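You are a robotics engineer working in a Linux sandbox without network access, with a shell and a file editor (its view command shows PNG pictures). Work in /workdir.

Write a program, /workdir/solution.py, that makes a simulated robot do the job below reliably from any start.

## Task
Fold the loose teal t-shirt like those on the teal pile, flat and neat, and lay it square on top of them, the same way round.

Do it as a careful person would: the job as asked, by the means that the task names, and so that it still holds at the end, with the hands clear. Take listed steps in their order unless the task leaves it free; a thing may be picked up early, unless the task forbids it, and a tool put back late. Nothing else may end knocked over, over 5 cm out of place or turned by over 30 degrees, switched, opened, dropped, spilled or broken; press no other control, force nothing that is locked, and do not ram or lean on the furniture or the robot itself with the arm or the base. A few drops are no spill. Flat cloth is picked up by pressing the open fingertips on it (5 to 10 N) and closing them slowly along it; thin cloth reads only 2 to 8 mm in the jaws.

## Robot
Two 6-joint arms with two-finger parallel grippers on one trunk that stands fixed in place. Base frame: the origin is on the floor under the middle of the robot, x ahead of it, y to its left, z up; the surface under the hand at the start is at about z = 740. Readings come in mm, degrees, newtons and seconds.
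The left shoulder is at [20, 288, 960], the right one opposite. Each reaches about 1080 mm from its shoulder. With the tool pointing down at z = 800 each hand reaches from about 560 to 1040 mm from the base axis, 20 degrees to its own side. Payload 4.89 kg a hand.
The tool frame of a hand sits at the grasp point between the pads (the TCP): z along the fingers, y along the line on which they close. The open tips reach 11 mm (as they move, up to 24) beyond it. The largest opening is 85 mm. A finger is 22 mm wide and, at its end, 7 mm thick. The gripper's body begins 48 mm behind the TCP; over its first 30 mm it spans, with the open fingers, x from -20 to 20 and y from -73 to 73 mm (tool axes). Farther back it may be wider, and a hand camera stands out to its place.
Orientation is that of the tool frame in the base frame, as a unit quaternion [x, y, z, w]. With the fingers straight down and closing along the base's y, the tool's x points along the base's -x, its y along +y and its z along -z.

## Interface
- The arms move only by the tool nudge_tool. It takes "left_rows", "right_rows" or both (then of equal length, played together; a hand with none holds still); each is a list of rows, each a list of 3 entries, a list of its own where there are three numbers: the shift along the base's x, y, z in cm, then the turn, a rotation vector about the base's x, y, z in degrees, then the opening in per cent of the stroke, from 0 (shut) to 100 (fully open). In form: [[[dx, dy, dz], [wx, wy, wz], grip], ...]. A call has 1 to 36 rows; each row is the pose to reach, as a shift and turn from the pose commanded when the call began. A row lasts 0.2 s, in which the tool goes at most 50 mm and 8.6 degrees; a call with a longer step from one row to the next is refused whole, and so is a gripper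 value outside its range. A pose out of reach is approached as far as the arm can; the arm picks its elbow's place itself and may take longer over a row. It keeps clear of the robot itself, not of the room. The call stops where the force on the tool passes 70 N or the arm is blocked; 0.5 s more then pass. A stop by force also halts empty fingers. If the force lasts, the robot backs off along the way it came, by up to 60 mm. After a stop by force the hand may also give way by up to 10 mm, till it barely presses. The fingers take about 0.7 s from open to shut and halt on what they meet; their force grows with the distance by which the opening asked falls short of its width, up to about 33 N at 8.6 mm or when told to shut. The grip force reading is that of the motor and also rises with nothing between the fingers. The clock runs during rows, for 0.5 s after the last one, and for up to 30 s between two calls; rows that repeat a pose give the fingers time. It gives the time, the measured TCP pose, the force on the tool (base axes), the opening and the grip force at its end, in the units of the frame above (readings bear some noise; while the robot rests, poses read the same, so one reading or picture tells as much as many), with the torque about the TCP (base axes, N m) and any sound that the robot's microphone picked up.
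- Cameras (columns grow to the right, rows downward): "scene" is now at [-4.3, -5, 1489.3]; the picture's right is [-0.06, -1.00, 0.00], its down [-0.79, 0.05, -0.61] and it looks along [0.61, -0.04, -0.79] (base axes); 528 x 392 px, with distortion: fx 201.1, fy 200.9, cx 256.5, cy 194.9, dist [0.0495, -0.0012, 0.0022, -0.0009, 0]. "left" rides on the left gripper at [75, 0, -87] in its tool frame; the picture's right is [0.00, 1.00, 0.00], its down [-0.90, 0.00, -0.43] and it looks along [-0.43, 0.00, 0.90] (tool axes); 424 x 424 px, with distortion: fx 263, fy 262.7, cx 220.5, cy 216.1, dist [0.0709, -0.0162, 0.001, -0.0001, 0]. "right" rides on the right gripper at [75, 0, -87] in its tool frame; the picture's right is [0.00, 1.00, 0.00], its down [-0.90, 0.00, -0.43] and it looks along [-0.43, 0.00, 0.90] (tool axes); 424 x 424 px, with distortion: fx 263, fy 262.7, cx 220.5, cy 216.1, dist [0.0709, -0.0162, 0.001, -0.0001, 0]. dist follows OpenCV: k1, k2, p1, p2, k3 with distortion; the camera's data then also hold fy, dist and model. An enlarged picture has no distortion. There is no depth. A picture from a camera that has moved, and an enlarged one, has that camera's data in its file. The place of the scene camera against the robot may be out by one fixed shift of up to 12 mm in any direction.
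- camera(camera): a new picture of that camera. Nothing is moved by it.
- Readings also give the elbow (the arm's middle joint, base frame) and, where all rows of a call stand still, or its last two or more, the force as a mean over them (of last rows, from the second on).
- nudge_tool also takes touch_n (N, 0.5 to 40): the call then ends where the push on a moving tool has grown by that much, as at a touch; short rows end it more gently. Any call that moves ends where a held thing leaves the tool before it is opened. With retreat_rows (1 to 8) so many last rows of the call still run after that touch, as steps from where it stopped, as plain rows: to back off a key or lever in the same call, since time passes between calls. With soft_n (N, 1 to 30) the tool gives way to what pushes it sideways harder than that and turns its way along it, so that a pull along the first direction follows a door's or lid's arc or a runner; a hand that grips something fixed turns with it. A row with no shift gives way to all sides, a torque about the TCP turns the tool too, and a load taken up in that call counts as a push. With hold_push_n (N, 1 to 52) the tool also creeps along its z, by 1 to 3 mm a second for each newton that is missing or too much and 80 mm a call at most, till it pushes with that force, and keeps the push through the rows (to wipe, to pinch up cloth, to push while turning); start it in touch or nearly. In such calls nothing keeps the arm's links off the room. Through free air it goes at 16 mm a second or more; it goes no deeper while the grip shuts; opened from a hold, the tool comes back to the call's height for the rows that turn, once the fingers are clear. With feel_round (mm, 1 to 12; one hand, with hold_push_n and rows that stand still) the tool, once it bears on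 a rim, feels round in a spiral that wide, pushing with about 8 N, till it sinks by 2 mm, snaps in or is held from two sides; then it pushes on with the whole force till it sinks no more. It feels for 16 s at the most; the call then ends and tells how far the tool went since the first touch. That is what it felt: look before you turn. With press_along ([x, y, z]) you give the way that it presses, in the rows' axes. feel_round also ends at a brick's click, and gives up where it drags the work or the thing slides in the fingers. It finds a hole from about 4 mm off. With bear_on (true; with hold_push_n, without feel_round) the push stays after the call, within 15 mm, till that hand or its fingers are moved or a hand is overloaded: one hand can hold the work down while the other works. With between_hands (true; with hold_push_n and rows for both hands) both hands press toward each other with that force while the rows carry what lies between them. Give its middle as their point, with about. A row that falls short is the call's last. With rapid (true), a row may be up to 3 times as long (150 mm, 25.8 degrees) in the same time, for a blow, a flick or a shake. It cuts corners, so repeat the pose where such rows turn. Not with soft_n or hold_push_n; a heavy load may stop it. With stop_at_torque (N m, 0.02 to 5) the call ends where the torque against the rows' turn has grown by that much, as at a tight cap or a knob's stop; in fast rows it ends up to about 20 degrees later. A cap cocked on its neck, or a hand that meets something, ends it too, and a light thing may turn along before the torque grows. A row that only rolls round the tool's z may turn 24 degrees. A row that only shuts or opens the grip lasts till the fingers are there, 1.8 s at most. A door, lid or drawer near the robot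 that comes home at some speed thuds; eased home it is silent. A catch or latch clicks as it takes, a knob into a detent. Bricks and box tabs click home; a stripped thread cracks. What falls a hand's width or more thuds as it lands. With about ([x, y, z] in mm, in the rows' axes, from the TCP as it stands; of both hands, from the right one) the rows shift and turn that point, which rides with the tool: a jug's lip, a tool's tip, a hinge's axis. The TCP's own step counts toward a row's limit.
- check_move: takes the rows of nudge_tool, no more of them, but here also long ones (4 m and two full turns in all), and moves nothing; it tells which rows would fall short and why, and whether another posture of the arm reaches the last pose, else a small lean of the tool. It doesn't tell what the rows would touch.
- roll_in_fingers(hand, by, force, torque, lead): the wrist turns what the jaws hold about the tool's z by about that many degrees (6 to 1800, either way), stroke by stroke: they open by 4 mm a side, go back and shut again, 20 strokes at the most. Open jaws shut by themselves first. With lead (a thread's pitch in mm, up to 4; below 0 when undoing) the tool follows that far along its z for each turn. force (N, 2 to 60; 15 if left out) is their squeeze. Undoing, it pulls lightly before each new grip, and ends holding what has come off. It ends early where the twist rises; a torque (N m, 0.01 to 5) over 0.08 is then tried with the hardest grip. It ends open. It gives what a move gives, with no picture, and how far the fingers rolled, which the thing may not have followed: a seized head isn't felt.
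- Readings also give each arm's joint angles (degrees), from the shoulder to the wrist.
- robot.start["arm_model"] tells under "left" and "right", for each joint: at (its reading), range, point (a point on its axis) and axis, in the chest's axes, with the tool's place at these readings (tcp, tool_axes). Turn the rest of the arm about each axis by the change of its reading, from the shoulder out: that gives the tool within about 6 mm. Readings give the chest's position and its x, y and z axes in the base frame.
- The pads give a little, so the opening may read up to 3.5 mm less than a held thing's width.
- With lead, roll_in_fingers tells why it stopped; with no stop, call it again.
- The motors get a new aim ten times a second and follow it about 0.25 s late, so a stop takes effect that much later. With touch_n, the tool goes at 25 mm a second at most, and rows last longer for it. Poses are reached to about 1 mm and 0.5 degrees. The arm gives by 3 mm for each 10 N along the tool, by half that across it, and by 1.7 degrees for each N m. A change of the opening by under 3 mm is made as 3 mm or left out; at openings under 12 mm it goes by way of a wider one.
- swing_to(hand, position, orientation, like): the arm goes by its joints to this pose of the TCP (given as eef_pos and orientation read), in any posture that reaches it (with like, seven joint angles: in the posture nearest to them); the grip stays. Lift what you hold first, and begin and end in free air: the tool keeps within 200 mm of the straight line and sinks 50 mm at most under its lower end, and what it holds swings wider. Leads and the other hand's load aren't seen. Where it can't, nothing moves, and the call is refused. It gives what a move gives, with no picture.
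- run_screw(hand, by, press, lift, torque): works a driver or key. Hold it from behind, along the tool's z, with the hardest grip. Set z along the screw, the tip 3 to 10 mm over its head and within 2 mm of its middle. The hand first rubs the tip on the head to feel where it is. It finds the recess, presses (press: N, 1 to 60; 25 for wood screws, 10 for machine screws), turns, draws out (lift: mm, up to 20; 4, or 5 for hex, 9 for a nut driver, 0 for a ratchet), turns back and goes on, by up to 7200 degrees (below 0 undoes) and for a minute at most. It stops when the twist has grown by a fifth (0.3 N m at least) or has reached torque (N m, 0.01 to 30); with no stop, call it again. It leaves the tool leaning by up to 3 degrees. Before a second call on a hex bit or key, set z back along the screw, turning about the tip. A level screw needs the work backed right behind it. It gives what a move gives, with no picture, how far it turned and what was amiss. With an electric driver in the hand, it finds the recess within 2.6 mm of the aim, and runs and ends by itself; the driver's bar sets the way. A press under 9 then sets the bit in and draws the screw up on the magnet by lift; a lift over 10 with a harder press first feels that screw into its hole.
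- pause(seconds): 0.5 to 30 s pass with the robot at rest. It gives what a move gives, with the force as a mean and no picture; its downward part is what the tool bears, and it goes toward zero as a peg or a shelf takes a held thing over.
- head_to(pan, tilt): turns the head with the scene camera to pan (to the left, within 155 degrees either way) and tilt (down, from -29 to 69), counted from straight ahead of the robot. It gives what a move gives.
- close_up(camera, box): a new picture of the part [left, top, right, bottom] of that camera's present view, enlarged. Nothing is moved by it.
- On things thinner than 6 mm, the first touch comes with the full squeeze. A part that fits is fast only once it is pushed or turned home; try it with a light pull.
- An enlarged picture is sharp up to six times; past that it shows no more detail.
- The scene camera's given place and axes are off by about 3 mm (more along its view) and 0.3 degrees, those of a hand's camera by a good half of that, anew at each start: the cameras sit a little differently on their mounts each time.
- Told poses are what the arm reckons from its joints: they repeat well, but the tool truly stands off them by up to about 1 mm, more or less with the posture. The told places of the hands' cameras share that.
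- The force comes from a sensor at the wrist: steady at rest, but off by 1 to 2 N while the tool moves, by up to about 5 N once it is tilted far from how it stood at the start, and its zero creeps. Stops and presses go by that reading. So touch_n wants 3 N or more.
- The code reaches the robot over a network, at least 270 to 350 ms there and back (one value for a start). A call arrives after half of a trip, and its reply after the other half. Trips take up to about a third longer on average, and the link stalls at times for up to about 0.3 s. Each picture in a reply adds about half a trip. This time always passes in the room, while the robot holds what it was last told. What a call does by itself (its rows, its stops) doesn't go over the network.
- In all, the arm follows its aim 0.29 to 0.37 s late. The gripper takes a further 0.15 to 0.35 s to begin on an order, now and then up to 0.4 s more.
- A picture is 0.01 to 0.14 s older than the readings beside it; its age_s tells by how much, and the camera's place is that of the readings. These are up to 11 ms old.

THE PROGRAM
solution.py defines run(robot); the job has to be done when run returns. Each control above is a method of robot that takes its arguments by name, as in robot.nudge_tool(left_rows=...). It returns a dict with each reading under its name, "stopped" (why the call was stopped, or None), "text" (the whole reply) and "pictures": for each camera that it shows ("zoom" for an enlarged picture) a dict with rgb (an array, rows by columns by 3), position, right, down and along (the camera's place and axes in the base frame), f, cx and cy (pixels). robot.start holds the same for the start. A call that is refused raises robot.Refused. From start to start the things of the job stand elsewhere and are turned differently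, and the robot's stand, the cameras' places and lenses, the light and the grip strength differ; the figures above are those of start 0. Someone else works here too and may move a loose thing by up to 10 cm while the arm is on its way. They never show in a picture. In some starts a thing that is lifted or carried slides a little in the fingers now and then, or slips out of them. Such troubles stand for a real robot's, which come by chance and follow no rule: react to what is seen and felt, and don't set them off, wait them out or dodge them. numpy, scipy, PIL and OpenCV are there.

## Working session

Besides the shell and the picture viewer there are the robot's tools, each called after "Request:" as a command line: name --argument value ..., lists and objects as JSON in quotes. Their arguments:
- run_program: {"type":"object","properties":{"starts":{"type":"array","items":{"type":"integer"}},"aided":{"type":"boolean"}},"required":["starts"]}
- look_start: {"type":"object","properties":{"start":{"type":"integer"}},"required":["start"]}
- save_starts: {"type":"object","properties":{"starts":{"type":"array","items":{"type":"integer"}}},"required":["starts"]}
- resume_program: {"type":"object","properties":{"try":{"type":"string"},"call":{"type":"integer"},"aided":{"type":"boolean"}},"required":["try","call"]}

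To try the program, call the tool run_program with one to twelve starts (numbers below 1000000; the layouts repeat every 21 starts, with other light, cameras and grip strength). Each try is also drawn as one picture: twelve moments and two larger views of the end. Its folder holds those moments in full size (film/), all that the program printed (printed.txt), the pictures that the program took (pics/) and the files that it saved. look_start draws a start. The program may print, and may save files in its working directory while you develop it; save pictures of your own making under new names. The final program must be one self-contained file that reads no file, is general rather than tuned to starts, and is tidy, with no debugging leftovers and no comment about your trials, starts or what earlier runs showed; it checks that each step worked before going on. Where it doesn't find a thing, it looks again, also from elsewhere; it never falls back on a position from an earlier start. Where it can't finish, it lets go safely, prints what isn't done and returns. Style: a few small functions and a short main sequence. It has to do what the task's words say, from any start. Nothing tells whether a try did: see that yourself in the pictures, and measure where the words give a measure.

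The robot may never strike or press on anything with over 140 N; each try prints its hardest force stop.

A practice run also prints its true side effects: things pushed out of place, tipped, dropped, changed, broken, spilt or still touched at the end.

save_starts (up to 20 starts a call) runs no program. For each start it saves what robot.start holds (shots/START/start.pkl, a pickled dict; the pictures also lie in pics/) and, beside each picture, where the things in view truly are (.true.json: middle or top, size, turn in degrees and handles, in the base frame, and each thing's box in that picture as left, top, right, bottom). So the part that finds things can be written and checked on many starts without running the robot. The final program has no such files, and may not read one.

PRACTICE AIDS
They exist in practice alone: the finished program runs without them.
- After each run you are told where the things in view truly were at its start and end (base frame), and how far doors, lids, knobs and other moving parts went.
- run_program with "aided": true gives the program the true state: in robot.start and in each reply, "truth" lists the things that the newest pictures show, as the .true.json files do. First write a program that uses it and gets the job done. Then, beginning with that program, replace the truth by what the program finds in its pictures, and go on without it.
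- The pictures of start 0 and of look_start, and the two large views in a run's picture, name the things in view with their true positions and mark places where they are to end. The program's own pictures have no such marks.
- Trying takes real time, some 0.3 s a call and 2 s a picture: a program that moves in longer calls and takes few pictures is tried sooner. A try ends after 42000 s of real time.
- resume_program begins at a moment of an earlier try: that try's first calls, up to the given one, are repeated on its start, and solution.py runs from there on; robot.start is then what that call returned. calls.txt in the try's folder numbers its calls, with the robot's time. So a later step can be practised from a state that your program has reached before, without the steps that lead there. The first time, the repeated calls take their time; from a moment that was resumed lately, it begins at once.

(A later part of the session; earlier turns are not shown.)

```bash
cd /workdir; ls; wc -l dev/*.py; ls runs
```

```text
dev
pics
runs
shots
solution.py
start0
  774 dev/core.py
   57 dev/devrun.py
   20 dev/geo.py
   70 dev/lib.py
   75 dev/mock.py
   13 dev/mont.py
   21 dev/t1.py
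 1030 total
002_start0
003_start0
004_start21
004_start42
004_start63
004_start84
```

```bash
cd /workdir; sed -n 1,420p dev/core.py
```

```text
"""Unfold the loose t-shirt, fold it like those on the pile and lay it on top of them.

Lengths are in mm and angles in degrees, in the robot's base frame. A hand's pose is the
vector [x, y, z, lean toward x, lean toward y, yaw, opening].
"""
from collections import namedtuple

import cv2
import numpy as np
from scipy import ndimage
from scipy.spatial import cKDTree
from scipy.spatial.transform import Rotation

SIDE = {"left": 1, "right": -1}
OTHER = {"left": "right", "right": "left"}
DOWN = Rotation.from_quat([0, 1, 0, 0])
STROKE = 85.0
TABLE_Z = 740.0
PILE_Z = TABLE_Z + 37
CELL = 2.5

# The shirt's pattern: (along, across), along counted from the collar toward the hem.
LENGTH, HALF_BODY = 725.0, 245.0
CUFF = np.array([177.0, 374.0])
HALF_OUTLINE = np.array([[18, 0], [14, 45], [0, 77], [64, 214], CUFF, [304, 301], [291, 248], [LENGTH, HALF_BODY]])
OUTLINE = np.vstack([HALF_OUTLINE, HALF_OUTLINE[:0:-1] * [1, -1]])
FOLDED_LENGTH, FOLDED_WIDTH = 360.0, 280.0
CUFF_HOLD = np.array([184.0, 348.0])
HEM_HOLD = np.array([LENGTH - 20, HALF_BODY - 20])

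Table = namedtuple("Table", "near far right left")


class Trouble(Exception):
    """A step did not work."""


def trace(*what, **data):
    pass


# ---------------------------------------------------------------- plane geometry

def unit(angle):
    return np.array([np.cos(np.radians(angle)), np.sin(np.radians(angle))])


def bearing(vector):
    return np.degrees(np.arctan2(vector[1], vector[0]))


def wrap(angle, period=360):
    return (angle + period / 2) % period - period / 2


def box(start, end, width):
    return np.array([[start, -width / 2], [end, -width / 2], [end, width / 2], [start, width / 2]])


class Frame(namedtuple("Frame", "origin angle")):
    """A place and direction on the table."""

    @property
    def axes(self):
        return np.array([unit(self.angle), unit(self.angle + 90)])

    def world(self, points):
        return np.asarray(points) @ self.axes + self.origin

    def local(self, points):
        return (np.asarray(points) - self.origin) @ self.axes.T


# ---------------------------------------------------------------- arm model

def pose(xy, z, lean=(0, 0), yaw=0, opening=0):
    return np.array([xy[0], xy[1], z, lean[0], lean[1], yaw, opening], float)


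def rotation(poses):
    zero = np.zeros_like(poses[..., 0])
    lean = Rotation.from_rotvec(np.stack([poses[..., 4], -poses[..., 3], zero], -1), degrees=True)
    return lean * Rotation.from_rotvec(np.stack([zero, zero, poses[..., 5]], -1), degrees=True) * DOWN


def shoulder(hand):
    return np.array([60.0, 420.0 * SIDE[hand], 960.0])


def arm_shape(hand, poses):
    """For each pose: whether the joints reach it, and spheres (middles, radii) that cover the arm."""
    side, base, up = SIDE[hand], shoulder(hand), np.array([0, 0, 1.0])
    tcp, gap = poses[:, :3], poses[:, 6:] / 2
    tx, ty, tz = np.moveaxis(rotation(poses).as_matrix(), -1, 0)
    wrist = tcp - 242 * tz
    out = wrist - base
    radius = np.hypot(out[:, 0], out[:, 1])
    heading = np.arctan2(out[:, 1], out[:, 0]) + side * np.arcsin(131 / np.maximum(radius, 131))
    ahead = np.stack([np.cos(heading), np.sin(heading), 0 * heading], -1)
    inward = side * np.cross(ahead, up)
    link = side * np.cross(inward, tz)
    bend = np.linalg.norm(link, axis=1)
    link /= np.maximum(bend, 1e-6)[:, None]
    forward, rise = ((out - 100 * link) * ahead).sum(1), (out - 100 * link)[:, 2]
    span = np.hypot(forward, rise)
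    pitch = np.arctan2(forward, rise) - np.arccos(np.clip((span ** 2 + 425 ** 2 - 392 ** 2) / (850 * span), -1, 1))
    elbow = base + 425 * (np.sin(pitch)[:, None] * ahead + np.cos(pitch)[:, None] * up)
    roll = np.degrees(np.arctan2(-(ty * link).sum(1), -(tx * link).sum(1)))
    unwound = abs(roll - poses[:, 5] + np.degrees(heading)) < 120
    reached = (radius > 190) & (span > 170) & (span < 800) & (bend > 0.35) & (abs(roll) < 168) & unwound
    knuckle = wrist - 100 * link
    parts = [(base - 100 * up + 0 * tcp, base + 10 * up, 70, 3), (base + 60 * inward, base + 165 * inward, 74, 3),
             (base + 138 * inward, elbow + 138 * inward, 58, 11), (elbow, elbow + 165 * inward, 74, 4),
             (elbow, knuckle - 127 * inward, 48, 11), (knuckle - 145 * inward, knuckle, 50, 5),
             (knuckle - 25 * link, wrist, 50, 4), (wrist - 28 * tz, tcp - 90 * tz, 47, 6),
             (tcp - 97 * tz + 45 * tx, tcp - 100 * tz + 81 * tx, 24, 2)]
    for finger in (ty, -ty):
        parts += [(tcp - 70 * tz + (40 + 0.35 * gap) * finger, tcp - 38 * tz + (16 + gap) * finger, 21, 3),
                  (tcp - 20 * tz + (6 + gap) * finger, tcp + (8 - gap / 4) * tz + (4 + gap) * finger, 14, 3)]
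    middles = [a + (b - a) * t for a, b, _, count in parts for t in np.linspace(0, 1, count)]
    return reached, np.stack(middles, 1), np.array([r for _, _, r, count in parts for _ in range(count)], float)


def least_gap(middles, radii, others, other_radii):
    square = (middles ** 2).sum(-1)[:, :, None] + (others ** 2).sum(-1)[:, None] - 2 * middles @ others.transpose(0, 2, 1)
    return (np.sqrt(np.maximum(square, 0)) - radii[:, None] - other_radii).min((1, 2))


def allowed(hand, poses, table):
    """Which poses the arm reaches while clear of the table and of what stands around it."""
    reached, middles, radii = arm_shape(hand, poses)
    x, y, z = np.moveaxis(middles, -1, 0)
    over_table = (x + radii > table.near) & (radii > 22) & (radii < 60)
    hits = over_table & (z - radii < TABLE_Z + 18)
    hits |= over_table & (y + radii > table.left + 110) & (z - radii < np.where(x > table.near + 380, 1060, 810))
    hits |= (y - radii < table.right + 12) | (x + radii > table.far + 25)
    hits |= np.hypot(x + 30, y) < radii + 110
    return reached & ~hits.any(1) & (least_gap(middles[:, :12], radii[:12], middles[:, 32:], radii[32:]) > 0)


def arm_gap(hand, poses, other_pose):
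    """For each pose, the free distance to the other arm."""
    return least_gap(*arm_shape(hand, poses)[1:], *arm_shape(OTHER[hand], other_pose[None])[1:])


LEANS = np.array([tilt * unit(way) for tilt in range(6, 80, 6) for way in range(0, 360, 20)])


def leaned(hand, wanted, table, other_pose=None, leans=LEANS):
    """The pose with the least extra lean at which the arm can stand there, or None."""
    for extra in (np.zeros((1, 2)), leans[:72], leans[72:]):
        if not len(extra):
            break
        poses = np.tile(wanted, (len(extra), 1))
        poses[:, 3:5] += extra
        poses = poses[allowed(hand, poses, table)]
        if len(poses) and other_pose is not None:
            poses = poses[arm_gap(hand, poses, other_pose) > 25]
        if len(poses):
            return poses[0]
    return None


def tip_reach(opening):
    """How far the fingertips stand beyond the TCP."""
    return 24 - 57 * (1 - np.sqrt(1 - (max(opening / 2 - 5, 0) / 57) ** 2))


# ---------------------------------------------------------------- robot

class Rig:
    """The robot, moved by absolute poses."""

    def __init__(self, robot):
        self.robot = robot
        self.readings = dict(robot.start)
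        self.table = None
        self.holding = set()
        self.poses = {hand: pose((0, 0), 0, opening=self.width(hand)) for hand in SIDE}
        self.note(robot.start)

    def width(self, hand):
        return self.readings[hand + "_gripper_width"]

    def note(self, reply):
        self.readings.update(reply)
        for hand, old in self.poses.items():
            turn = Rotation.from_quat(self.readings[hand + "_orientation"])
            along = turn.apply([0, 0, 1])
            lean = np.degrees(np.arccos(np.clip(-along[2], -1, 1))) * unit(bearing(along))
            place = self.readings[hand + "_eef_pos"]
            new = pose(place, place[2], lean, old[5], old[6])
            new[5] -= (rotation(new).inv() * turn).as_rotvec(degrees=True)[2]
            self.poses[hand] = new

    def shifted(self, hand, by=(0, 0, 0), opening=None):
        new = self.poses[hand].copy()
        new[:3] += by
        new[6] = new[6] if opening is None else opening
        return new

    def plan(self, legs, speed):
        """Rows of poses along straight legs, leaning the tools where the arms need it."""
        rows, now = [], dict(self.poses)
        for leg in legs:
            start, goal = dict(now), {**now, **leg}
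            for hand in leg:
                goal[hand] = self.fitted(hand, goal[hand], None)
            pieces = int(max(np.linalg.norm((goal[h] - start[h])[:3]) for h in leg) // 160) + 1
            for piece in range(1, pieces + 1):
                stop = {h: start[h] + (goal[h] - start[h]) * piece / pieces for h in SIDE}
                for hand in leg:
                    stop[hand] = self.fitted(hand, stop[hand], stop[OTHER[hand]])
                steps = max(max(np.linalg.norm((stop[h] - now[h])[:3]) / (0.2 * speed),
                                np.linalg.norm((stop[h] - now[h])[3:6]) / 8,
                                np.degrees((rotation(stop[h]) * rotation(now[h]).inv()).magnitude()) / 7.5, 1) for h in leg)
                steps = int(np.ceil(steps))
                rows += [{h: now[h] + (stop[h] - now[h]) * i / steps for h in SIDE} for i in range(1, steps + 1)]
                now = stop
        return rows

    def fitted(self, hand, wanted, other_pose):
        found = leaned(hand, wanted, self.table, other_pose)
        if found is None and other_pose is not None:
            found = leaned(hand, wanted, self.table)
        if found is None:
            raise Trouble(f"the {hand} hand cannot reach {wanted[:3].round()}")
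        return found

    def play(self, rows, hands, **options):
        """Send rows of absolute poses to the arms."""
        while rows:
            batch, rows = rows[:36], rows[36:]
            arguments = {}
            for hand in hands:
                now, path = self.poses[hand], np.array([row[hand] for row in batch])
                turns = (rotation(path) * rotation(now).inv()).as_rotvec(degrees=True)
                arguments[hand + "_rows"] = [[((p[:3] - now[:3]) / 10).tolist(), turn.tolist(),
                                              float(np.clip(100 * p[6] / STROKE, 0, 100))] for p, turn in zip(path, turns)]
            reply = self.robot.nudge_tool(**arguments, **options)
            for hand in hands:
                self.poses[hand] = batch[-1][hand]
            self.note(reply)
            trace("play", rig=self, reply=reply)
            self.check_hold()
            if not options and max(np.linalg.norm((self.poses[h] - batch[-1][h])[:3]) for h in hands) > 15:
                raise Trouble(f"a move was cut short ({reply['stopped'] or 'out of reach'})")

    def move(self, *legs, speed=235, rest=0, **options):
        """Go through legs, each a dict of goal poses by hand, and then rest for some rows."""
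        rows = self.plan(legs, speed)
        self.play(rows + rows[-1:] * rest, [h for h in SIDE if any(h in leg for leg in legs)], **options)

    def check_hold(self):
        lost = {hand for hand in self.holding if self.width(hand) < 0.7}
        self.holding -= lost
        if lost:
            raise Trouble(f"no cloth in the {' and '.join(sorted(lost))} hand")

    def shut(self, hands, press=None):
        """Close the fingers on cloth, pressing them on the table meanwhile if asked."""
        shares = (1, 1, 0.5, 0) if press else (0,)
        rows = [{h: self.shifted(h, opening=self.poses[h][6] * share) for h in hands} for share in shares]
        self.play(rows, hands, **({"hold_push_n": press, "press_along": [0, 0, -1]} if press else {}))
        self.holding |= {hand for hand in hands if self.width(hand) >= 0.7}
        return self.holding >= set(hands)

    def picture(self, camera):
        picture = self.robot.camera(camera=camera)["pictures"][camera]
        return Sight(picture, self.poses)


# ---------------------------------------------------------------- seeing

def project(picture, points):
    """Pixel columns and rows of points; far outside the picture for those behind the camera."""
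    axes = np.array([picture["right"], picture["down"], picture["along"]], np.float32)
    x, y, depth = np.moveaxis((np.float32(points) - np.float32(picture["position"])) @ axes.T, -1, 0)
    x, y = x / np.maximum(depth, 1), y / np.maximum(depth, 1)
    k1, k2, p1, p2, _ = (float(k) for k in picture.get("dist", np.zeros(5)))
    r2 = np.minimum(x * x + y * y, 4)
    scale = 1 + k1 * r2 + k2 * r2 * r2
    column = picture["f"] * (x * scale + 2 * p1 * x * y + p2 * (r2 + 2 * x * x)) + picture["cx"]
    row = picture.get("fy", picture["f"]) * (y * scale + p1 * (r2 + 2 * y * y) + 2 * p2 * x * y) + picture["cy"]
    return np.float32(np.where(depth > 1, column, -99)), np.float32(row)


def robot_mask(picture, poses):
    """The pixels that the arms may cover."""
    height, width = picture["rgb"].shape[:2]
    columns, rows = np.meshgrid(np.arange(1.5, width, 4), np.arange(1.5, height, 4))
    x, y = (columns - picture["cx"]) / picture["f"], (rows - picture["cy"]) / picture["f"]
    k1, k2 = picture.get("dist", np.zeros(5))[:2]
    scale = 1
    for _ in range(3):
        r2 = (x * x + y * y) / scale ** 2
        scale = 1 + k1 * r2 + k2 * r2 * r2
    rays = np.stack([x, y, scale], -1) @ np.array([picture["right"], picture["down"], picture["along"]])
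    rays = np.float32(rays / np.linalg.norm(rays, axis=-1, keepdims=True))
    covered = np.zeros(x.shape, bool)
    for hand in SIDE:
        _, middles, radii = arm_shape(hand, poses[hand][None])
        offsets = middles[0] - picture["position"]
        square = (offsets ** 2).sum(1) - radii ** 2
        outside = square > 500
        covered |= (rays @ np.float32(offsets[outside].T) > np.sqrt(square[outside])).any(-1)
    return cv2.resize(np.uint8(covered) * 255, (width, height)) > 40


class Sight:
    """A picture sorted into teal cloth (1), other things (-1) and what the arms hide (0)."""

    def __init__(self, picture, poses):
        self.picture = picture
        red, green, blue = cv2.split(np.log(cv2.GaussianBlur(np.float32(picture["rgb"]), (0, 0), 0.8) + 3))
        free = ~robot_mask(picture, poses)
        teal = (green - red - 0.8 * abs(blue - green - 0.03) > 0.2) & free
        teal = cv2.morphologyEx(np.uint8(teal), cv2.MORPH_OPEN, np.ones((3, 3), np.uint8))
        cloth = ndimage.binary_fill_holes(cv2.morphologyEx(teal, cv2.MORPH_CLOSE, np.ones((5, 5), np.uint8)))
        self.cloth = np.float32(np.where(cloth, 1, -1) * free)
        self.warmth = np.float32(np.where(free, red - blue, np.nan))
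        self.orange = np.float32(cloth & free & (red - green > 0.5) & (red - blue > 0.9))
        self.cream = np.float32(cloth & free & (abs(red - green) < 0.2) & (green > np.median(green[teal > 0]) + 0.45)
                                if teal.any() else teal)

    def at(self, layer, points):
        """The layer's values at a grid of points."""
        return cv2.remap(getattr(self, layer), *project(self.picture, points), cv2.INTER_LINEAR)


def grid(xs, ys, z):
    return np.stack(np.broadcast_arrays(np.float32(xs)[:, None], np.float32(ys)[None], np.float32(z)), -1)


def find_table(sight):
    """The rectangle along whose sides the wood's warm colour changes most."""
    xs, ys = np.arange(100, 1400, 5), np.arange(-1300, 900, 5)
    points = grid(xs, ys, TABLE_Z)
    warmth = np.where(sight.at("cloth", points) < -0.99, sight.at("warmth", points), np.nan)
    along_x = np.nan_to_num(np.clip(np.roll(warmth, 2, 0) - np.roll(warmth, -2, 0), -0.5, 0.5))
    along_y = np.nan_to_num(np.clip(np.roll(warmth, 2, 1) - np.roll(warmth, -2, 1), -0.5, 0.5))
    far, near, sides = along_x.cumsum(1), abs(ndimage.uniform_filter1d(along_x, 9, 1)).cumsum(1), along_y.cumsum(0)
    best = (0, None)
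    for depth in range(140, 149, 2):
        ends = near[:-depth] + far[depth:]
        side = sides[depth:] - sides[:-depth]
        for width in range(238, 250, 2):
            score = ends[:, width:] - ends[:, :-width] + side[:, width:] - side[:, :-width] - 0.6 * width
            i, j = np.unravel_index(score.argmax(), score.shape)
            if best[1] is None or score[i, j] > best[0]:
                best = (score[i, j], Table(xs[i], xs[i + depth], ys[j], ys[j + width]))
    trace("table", best)
    return best[1]


class Plan:
    """What some pictures show on a level plane over the table."""

    def __init__(self, sights, table, z, agree=False):
        self.corner = np.array([table.near - 100.0, table.right - 20.0])
        self.points = grid(np.arange(self.corner[0], table.far + 60, CELL),
                           np.arange(self.corner[1], table.left + 130, CELL), z)
        self.sights = sights
        votes = np.array([sight.at("cloth", self.points) for sight in sights])
        nearness = np.array([((self.points - np.float32(s.picture["position"])) ** 2).sum(-1) / 1e5 for s in sights]) ** -4
        self.weights = abs(votes) * nearness + 1e-12
        self.weights /= self.weights.sum(0)
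        vote = (votes * self.weights).sum(0)
        self.bare = (votes < -0.3).any(0) if agree else vote < -0.05
        self.cloth = (vote > 0.05) & ~self.bare

    def spots(self, layer):
        """Where a colour of the print shows."""
        return sum(s.at(layer, self.points) * w for s, w in zip(self.sights, self.weights)) > 0.5

    def places(self, mask):
        return np.argwhere(mask) * CELL + self.corner

    def inside(self, polygon, margin=0):
        cells = np.int32(np.round((np.asarray(polygon) - self.corner)[:, ::-1] / CELL))
        mask = cv2.fillPoly(np.zeros(self.cloth.shape, np.uint8), [cells], 1)
        if margin:
            cv2.polylines(mask, [cells], True, int(margin > 0), int(2 * abs(margin) / CELL))
        return mask > 0

    def leave_out(self, polygon, margin):
        """Forget the cloth within a polygon, and all but the largest piece outside it."""
        labels, count = ndimage.label(self.cloth & ~self.inside(polygon, margin))
        sizes = np.bincount(labels.ravel(), minlength=2)[1:]
        if sizes.max() * CELL ** 2 < 2500:
            raise Trouble("the loose shirt is not in sight")
        self.cloth = labels == sizes.argmax() + 1
        return self

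    def rim(self):
        """Where the cloth is seen to end."""
        return self.cloth & ~ndimage.binary_erosion(self.cloth) & ndimage.binary_dilation(self.bare, iterations=2)

    def edge(self):
        return self.places(self.rim())

    def fit(self, outline, frame, scales=(60, 40, 25, 15, 10, 8), edge=None):
        """Move a frame till the outline, given in that frame, lies on the cloth's edge."""
        samples, normals = [], []
        for a, b in zip(outline, np.roll(outline, -1, 0)):
            count = int(np.linalg.norm(b - a) // 3) + 1
            samples += list(np.linspace(a, b, count, endpoint=False))
            normals += [unit(bearing(b - a) + 90)] * count
        samples, normals, edge = np.array(samples), np.array(normals), self.edge() if edge is None else edge
        tree, middle = cKDTree(samples), samples.mean(0)
        for scale in np.repeat(scales, 3):
            seen = frame.local(edge)
            distance, nearest = tree.query(seen)
            normal, arm = normals[nearest], seen - middle
            slopes = np.c_[normal, (arm[:, 0] * normal[:, 1] - arm[:, 1] * normal[:, 0]) / 200]
            weighted = slopes.T / (1 + (distance / scale) ** 2) ** 2
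            step = np.linalg.solve(weighted @ slopes + np.eye(3), weighted @ ((seen - samples[nearest]) * normal).sum(1))
            frame = Frame(frame.world(middle + step[:2]), frame.angle + np.degrees(step[2] / 200))
            frame = Frame(frame.world(-middle), frame.angle)
        return frame
```

```bash
cd /workdir; sed -n 420,780p dev/core.py
```

```text
        return frame

    def misfit(self, polygon, margin):
        """The areas (cm2) of cloth well outside a polygon and of bare ground well inside it."""
        return np.array([(self.cloth & ~self.inside(polygon, margin)).sum(),
                         (self.bare & self.inside(polygon, -margin)).sum()]) * CELL ** 2 / 100


HALF_FOLDED = np.array([[153, 0], [155, 45], [168, 72], [152, 90], [146, 138], [-179, 138]])
FOLDED = np.vstack([HALF_FOLDED, HALF_FOLDED[:0:-1] * [1, -1]])


def find_prints(plan):
    """A frame for each print that shows whole: at the orange field's middle, pointing to the collar."""
    labels, count = ndimage.label(ndimage.binary_closing(plan.spots("orange"), iterations=3))
    cream, found = plan.places(plan.spots("cream")), []
    for label in np.flatnonzero(np.bincount(labels.ravel())[1:] * CELL ** 2 > 3500) + 1:
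        field = plan.places(ndimage.binary_fill_holes(labels == label))
        middle = field.mean(0)
        up = np.linalg.eigh(np.cov(field.T))[1][:, 0]
        around = cream[np.linalg.norm(cream - middle, axis=1) < 140] - middle
        found.append(Frame(middle, bearing(up if (around @ up).sum() < 0 else -up)))
    return found


def find_pile(plan):
    """The pile's frame (at its middle, pointing to the collar), or None."""
    best = (0.5, None)
    for guess in find_prints(plan):
        frame = plan.fit(FOLDED, Frame(guess.world([15, 0]), guess.angle), (20, 12, 8, 5))
        band = plan.inside(frame.world(FOLDED), 14) & ~plan.inside(frame.world(FOLDED), -14)
        share = (band & plan.rim()).sum() * CELL / (2 * FOLDED_LENGTH + 2 * FOLDED_WIDTH)
        trace("pile", guess, frame, share)
        if share > best[0]:
            best = (share, frame)
    return best[1]


def corner_near(plan, point, inset):
    """Where to pinch the cloth's corner at a point, and the bearing from the corner into the cloth."""
    cloth = plan.places(plan.cloth)
    inward = bearing(cloth[np.linalg.norm(cloth - point, axis=1) < 50].mean(0) - point)
    return point + inset * unit(inward), inward


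def find_tip(plan):
    """The point of a heap that sticks out most."""
    depth = ndimage.distance_transform_edt(plan.cloth) * CELL
    beyond = ndimage.distance_transform_edt(depth < min(50, depth.max() * 0.9))
    rim = plan.rim()
    return plan.places(rim)[beyond[rim].argmax()]


def find_lowest(sights, top):
    """Where to take the lowest corner of the cloth that hangs from a point."""
    offsets, heights = np.arange(-150, 151, 5), np.arange(PILE_Z + 20, top[2] - 250, 5)
    points = np.array([grid(top[0] + offsets, top[1] + offsets, z) for z in heights])
    votes = np.array([sight.at("cloth", points.reshape(len(heights), -1, 3)) for sight in sights])
    solid = ((votes > 0.3).sum(0) >= 2) & (votes > -0.3).all(0)
    labels, count = ndimage.label(solid.reshape(points.shape[:3]), np.ones((3, 3, 3)))
    if not count:
        raise Trouble("the hanging shirt is not in sight")
    cloth = points[labels == np.bincount(labels.ravel())[1:].argmax() + 1]
    lowest = cloth[cloth[:, 2] < cloth[:, 2].min() + 6].mean(0)
    around = cloth[np.linalg.norm(cloth - lowest, axis=1) < 25].mean(0)
    return np.array([*(lowest[:2] + around[:2]) / 2, lowest[2] + 20], float)


def upright_view(sight, layer, poses):
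    """A layer on the upright plane through both hands: 5 mm a cell, downward and from the left hand to the right."""
    left, right = poses["left"][:3], poses["right"][:3]
    line = np.linspace(left, right, int(np.linalg.norm(right - left) / 5))
    drop = np.arange(0, min(left[2], right[2]) - TABLE_Z, 5)
    return sight.at(layer, line - drop[:, None, None] * [0, 0, 1])


# ---------------------------------------------------------------- basic acts

def viewpoint(hand, target, z=1200):
    """A pose from which the hand's camera looks down at a place on the table."""
    base = shoulder(hand)[:2]
    out = np.asarray(target) - [50, 0] - base
    xy = base + unit(bearing(out)) * np.clip(np.linalg.norm(out), 360, 690 + 0.5 * (1200 - z))
    lean = np.degrees(np.arctan((target - xy + [75, 0]) / (z + 87 - TABLE_Z))) - [12, 0]
    return pose(xy, z, lean, 0, STROKE)


def look(rig, targets, z=1200, first=()):
    """Pictures from the given hands, each brought over its target."""
    rig.move(*first, {hand: viewpoint(hand, target, z) for hand, target in targets.items()})
    return [rig.picture(hand) for hand in targets]


def pinch_pose(rig, hand, xy, yaw, opening, surface=TABLE_Z + 3, slack=30, other_pose=None):
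    """The most upright pose with both fingertips on a place, closing across the given yaw, and its cost."""
    options = [(abs(tilt) + 0.6 * abs(turn) + 0.05 * abs(wrap(yaw + turn + flip)), tilt, wrap(yaw + turn + flip))
               for tilt in range(-48, 49, 6) for turn in range(-slack, slack + 1, 10) for flip in (0, 180)]
    costs, tilts, yaws = np.array(sorted(options)).T
    reach, sines, cosines = tip_reach(opening), np.sin(np.radians(tilts)), np.cos(np.radians(tilts))
    ways = unit(yaws).T
    poses = np.c_[xy - ways * (reach * sines)[:, None], surface + reach * cosines + 11 * abs(sines),
                  ways * tilts[:, None], yaws, np.full(len(yaws), opening)]
    good = allowed(hand, poses, rig.table) & allowed(hand, poses + [0, 0, 70, 0, 0, 0, 0], rig.table)
    if other_pose is not None:
        good &= arm_gap(hand, poses, other_pose) > 25
    if not good.any():
        raise Trouble(f"the {hand} hand cannot pinch at {np.round(xy)}")
    return poses[good.argmax()]


def raised(poses, by, opening=None):
    return {hand: np.r_[p[:2], p[2] + by, p[3:6], p[6] if opening is None else opening] for hand, p in poses.items()}


def pinch(rig, poses, above=60, press=7):
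    """Press the open fingertips on the cloth and close them; tell whether all the hands caught some."""
    rig.move(raised(poses, above), raised(poses, 14), raised(poses, 1))
    if rig.shut(list(poses), press):
        return True
    rig.holding -= set(poses)
    rig.move(raised(poses, 4), raised(poses, 60))
    return False


def let_go(rig, hands, opening=35):
    """Open the hands; gives the leg that takes them up and clear."""
    rig.holding -= set(hands)
    rig.move({hand: rig.shifted(hand, opening=opening) for hand in hands})
    return {hand: rig.shifted(hand, (0, 0, 80)) for hand in hands}


# ---------------------------------------------------------------- opening the shirt out

def free_middle(table, pile):
    """The y of the middle of the free part of the table."""
    border = pile.world(FOLDED)[:, 1].max() + 20
    return min(max((border + table.left) / 2, border + LENGTH / 2), table.left + 75 - LENGTH / 2)


def survey(rig):
    """Look the table over with both hands; gives the pictures and the pile's frame."""
    table = rig.table
    for shift in (0, -110, 110):
        x = (table.near + table.far) / 2 + shift
        sights = look(rig, {"left": (x, table.left - 380), "right": (x, table.right + 340 + shift / 2)}, 1230)
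        pile = find_pile(Plan(sights, table, PILE_Z))
        if pile:
            return sights, pile
    raise Trouble("the pile is not in sight")


def take_tip(rig, hand, sights, pile):
    """Pinch the part of the loose shirt that sticks out most."""
    plan = Plan(sights, rig.table, TABLE_Z + 15, agree=True).leave_out(pile.world(FOLDED), 20)
    tip = find_tip(plan)
    aside = {OTHER[hand]: pose((430, 400 * SIDE[OTHER[hand]]), 1150, opening=STROKE)}
    for _ in range(4):
        rig.move({**aside, hand: viewpoint(hand, tip + [30, 0], 1000)})
        plan = Plan([rig.picture(hand)], rig.table, TABLE_Z + 15).leave_out(pile.world(FOLDED), 20)
        expected, tip = tip, find_tip(plan)
        trace("tip", expected, tip, plan=plan, marks=[expected, tip])
        if np.linalg.norm(tip - expected) < 60:
            place, inward = corner_near(plan, tip, 18)
            if pinch(rig, {hand: pinch_pose(rig, hand, place, inward, 50)}, above=130):
                return
    raise Trouble("the loose shirt could not be picked up")


def hanging_pose(rig, hand):
    """As high as the hand gets over a part of the table that both hands reach."""
    xy = np.array([np.clip(rig.table.near + 200, 600, 680), min(0, rig.table.left - 150)])
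    out = xy - shoulder(hand)[:2]
    z = 1060 + np.sqrt(790 ** 2 - (np.sqrt(out @ out - 131 ** 2) - 242) ** 2)
    heading = bearing(out) + 10 * SIDE[hand]
    return pose(xy, z, 90 * unit(heading), heading)


def take_lowest(rig, holder):
    """Let the shirt hang from one hand and take its lowest corner with the other."""
    hand, top = OTHER[holder], hanging_pose(rig, holder)
    side = SIDE[hand]
    heading = bearing(top[:2] - shoulder(hand)[:2]) - 12 * side

    def facing(point, distance, around=0):
        turned = heading - side * around / 2
        return pose(point[:2] - distance * unit(heading - side * around), point[2], 75 * unit(turned), turned, STROKE)

    corner = top[:3] + [*20 * unit(top[5]), -760]
    lift = {holder: rig.shifted(holder, (0, 0, max(0, 1000 - rig.poses[holder][2])))}
    for attempt in range(4):
        rig.move(*([] if attempt else [lift]), {holder: top, hand: facing(corner, 230, 42)}, rest=8)
        sights = [rig.picture("scene"), rig.picture(hand)]
        corner = find_lowest(sights, top)
        rig.move({hand: facing(corner, 130)})
        rough, corner = corner, find_lowest(sights[1:] + [rig.picture(hand)], top)
        trace("lowest", rough, corner, truth=True)
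        rig.move({hand: facing(corner, 80)}, {hand: facing(corner, -2)}, speed=160)
        if rig.shut([hand]):
            trace("took", shoot=[hand], rig=rig, truth=True)
            return
        rig.move({hand: facing(corner, 0)}, {hand: facing(corner, 150)})
    raise Trouble("the lowest corner of the shirt could not be taken")


def spread_poses(x, middle, span, z, tilt=30):
    return {hand: pose((x, middle + side * span / 2), z, tilt * unit(-50 * side), -50 * side) for hand, side in SIDE.items()}


def hem_hand_of(rig):
    """The hand at the hem, if the shirt hangs open between a hem corner and the opposite cuff."""
    cloth = upright_view(rig.picture("scene"), "cloth", rig.poses) > 0
    labels, count = ndimage.label(cloth)
    if not count:
        return None
    cloth = labels == np.bincount(labels.ravel())[1:].argmax() + 1
    depths = 5 * (cloth * np.arange(len(cloth))[:, None]).max(0)
    near_left, near_right = depths[14:30].mean(), depths[-30:-14].mean()
    trace("diagonal", depths[::8], cloth.sum() / 4, near_left, near_right, truth=True)
    if depths.max() < 400 or abs(near_left - near_right) < 50:
        return None
    return "left" if near_left < near_right else "right"


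def hold_diagonally(rig, holder, middle):
    """Pass the shirt from hand to hand till they hold a hem corner and the opposite cuff; gives the hand at the hem."""
    for _ in range(4):
        take_lowest(rig, holder)
        span = np.linalg.norm((rig.poses["left"] - rig.poses["right"])[:3])
        trace("span", span)
        if span > 660:
            rig.move(spread_poses(max(rig.table.near + 250, 700), min(middle / 2, rig.table.left + 50 - span / 2), span - 15, 1370), rest=3)
            hem_hand = hem_hand_of(rig)
            if hem_hand:
                return hem_hand
        top = hanging_pose(rig, OTHER[holder])
        level = spread_poses(top[0], top[1], 0.85 * span, 1370, 60)
        under = level[holder].copy()
        under[:3] = top[:3] + np.array([0, 0.45 * SIDE[holder], -0.75]) * span
        rig.move(level, {OTHER[holder]: top, holder: under})
        let_go(rig, [holder], STROKE)
        holder = OTHER[holder]
    raise Trouble("the shirt did not open out")


def take_other_cuff(rig, hem_hand, pile):
    """Lay the hanging sleeve on the table and move the hand at the cuff over to it."""
    hand, side = OTHER[hem_hand], SIDE[hem_hand]
    x, y = rig.poses[hem_hand][:2]
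    rig.move(raised(rig.poses, -90),
             {hem_hand: pose((x - 380, y - 30 * side), 930, yaw=-50 * side),
              hand: pose((x - 380, rig.poses[hand][1] + 60 * side), 900, yaw=50 * side)})
    cuff = np.array([x - 60, y - 260 * side])
    first = [let_go(rig, [hand], STROKE)]
    for attempt in range(3):
        plan = Plan(look(rig, {hand: cuff}, 1040, first), rig.table, TABLE_Z + 5).leave_out(pile.world(FOLDED), 15)
        edge = plan.edge()
        edge = edge[np.linalg.norm(edge - cuff, axis=1) < 220]
        if not len(edge):
            break
        expected, cuff, first = cuff, edge[(edge @ unit(33 * side)).argmax()], []
        place, inward = corner_near(plan, cuff, 27 + 5 * attempt)
        trace("cuff", expected, cuff, inward, plan=plan, marks=[expected, cuff, place], truth=True)
        if pinch(rig, {hand: pinch_pose(rig, hand, place, inward, 45, slack=60, other_pose=rig.poses[hem_hand])}):
            return
    raise Trouble("the second cuff could not be taken")


# ---------------------------------------------------------------- folding

def flap_poses(frame, sign, holds, angle, lift=1.0, short=0):
    """The hands' poses with a side flap turned by an angle about its fold line."""
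    poses = {}
    for hand, (along, across) in holds.items():
        out, up = (across - FOLDED_WIDTH / 2 - short) * unit(angle)
        poses[hand] = pose(frame.world([along, sign * (FOLDED_WIDTH / 2 + out)]), TABLE_Z + max(40, 20 + lift * up), yaw=-70 * SIDE[hand])
    return poses


def lay_face_down(rig, hem_hand, middle, pile):
    """Lay the shirt out from its far cuff up to the fold line of the held side.

    Gives the shirt's frame, the side of it that is held, and the places held."""
    table, side = rig.table, SIDE[hem_hand]
    holds = {hem_hand: HEM_HOLD - [8, 0], OTHER[hem_hand]: CUFF_HOLD}

    def hands_at(x, laid):
        return {hand: pose((x, middle + side * (along - LENGTH / 2)), TABLE_Z + 15 + CUFF[1] + across - laid, yaw=-70 * SIDE[hand])
                for hand, (along, across) in holds.items()}

    rig.move({OTHER[hem_hand]: rig.shifted(OTHER[hem_hand], (0, 0, 120))}, hands_at(max(640, table.near + 220), -50), rest=4)
    sight = rig.picture("scene")
    shown = upright_view(sight, "orange", rig.poses).sum() / 4
    way = -1 if shown > 15 else 1
    cuff_x = max(table.near + 25, 300) if way > 0 else min(table.far - 25, max(table.near + 530, 930))
    fold = CUFF[1] + FOLDED_WIDTH / 2
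    trace("print", shown, way, truth=True)
    rig.move(hands_at(np.clip(cuff_x - way * 60, 290, min(table.far - 70, 960)), -40), rest=3)
    rig.move(hands_at(cuff_x + way * 170, 130), hands_at(cuff_x + way * (fold + 25), fold + 10), speed=200)
    frame = Frame(np.array([cuff_x + way * CUFF[1], middle - side * LENGTH / 2]), 90 * side)
    trace("laid", frame, shoot=["scene"], rig=rig, truth=True)
    return frame, -way * side, holds


def fold_flap(rig, frame, sign, holds, start):
    """Carry the held side over the back and let it go."""
    rig.move(*[flap_poses(frame, sign, holds, angle, 0.75, 10) for angle in range(start, 181, 30)], speed=160)
    trace("flap", shoot=["scene"], rig=rig, truth=True)
    return let_go(rig, holds)


def look_at_shirt(rig, frame, pile, first=(), across=0):
    ends = sorted((frame.world([along, across]) for along in (140, LENGTH - 140)), key=lambda p: -p[1])
    sights = look(rig, dict(zip(SIDE, ends)), first=first)
    return Plan(sights, rig.table, TABLE_Z + 5).leave_out(pile.world(FOLDED), 12)


def fold_sides(rig, frame, sign, holds, pile):
    clear = fold_flap(rig, frame, sign, holds, 120)
    plan = look_at_shirt(rig, frame, pile, [clear], -sign * 100)
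    outline = np.c_[OUTLINE[:, 0], sign * np.minimum(OUTLINE[:, 1], FOLDED_WIDTH / 2)]
    frame = plan.fit(outline, frame)
    trace("one side", frame, plan.misfit(frame.world(outline), 20), plan=plan, outline=frame.world(outline), truth=True)
    edge, poses = plan.edge(), {}
    seen = frame.local(edge) * [1, -sign]
    for hand, (along, across) in holds.items():
        outward = unit(45) if along > LENGTH / 2 else unit(80)
        place, inward = corner_near(plan, edge[(seen @ outward).argmax()], 27)
        poses[hand] = pinch_pose(rig, hand, place, inward, 45, slack=60)
        holds[hand] = frame.local(place) * [1, -sign]
    trace("holds", holds)
    if not pinch(rig, poses):
        raise Trouble("the second side could not be picked up")
    clear = fold_flap(rig, frame, -sign, holds, 30)
    plan = look_at_shirt(rig, frame, pile, [clear])
    outline = np.clip(OUTLINE, [0, -FOLDED_WIDTH / 2], [LENGTH, FOLDED_WIDTH / 2])
    frame = plan.fit(outline, frame)
    trace("both sides", frame, plan.misfit(frame.world(outline), 15), plan=plan, outline=frame.world(outline), truth=True)
    return frame


FIRST = "right"


def run(robot):
    rig = Rig(robot)
    rig.table = find_table(Sight(robot.start["pictures"]["scene"], rig.poses))
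    sights, pile = survey(rig)
    middle = free_middle(rig.table, pile)
    rig.note(robot.head_to(pan=float(bearing([700, middle])), tilt=36))
    take_tip(rig, FIRST, sights, pile)
    hem_hand = hold_diagonally(rig, FIRST, middle)
    take_other_cuff(rig, hem_hand, pile)
    frame, sign, holds = lay_face_down(rig, hem_hand, middle, pile)
    frame = fold_sides(rig, frame, sign, holds, pile)
    trace("state", keep=dict(table=rig.table, pile=pile, frame=frame))
```

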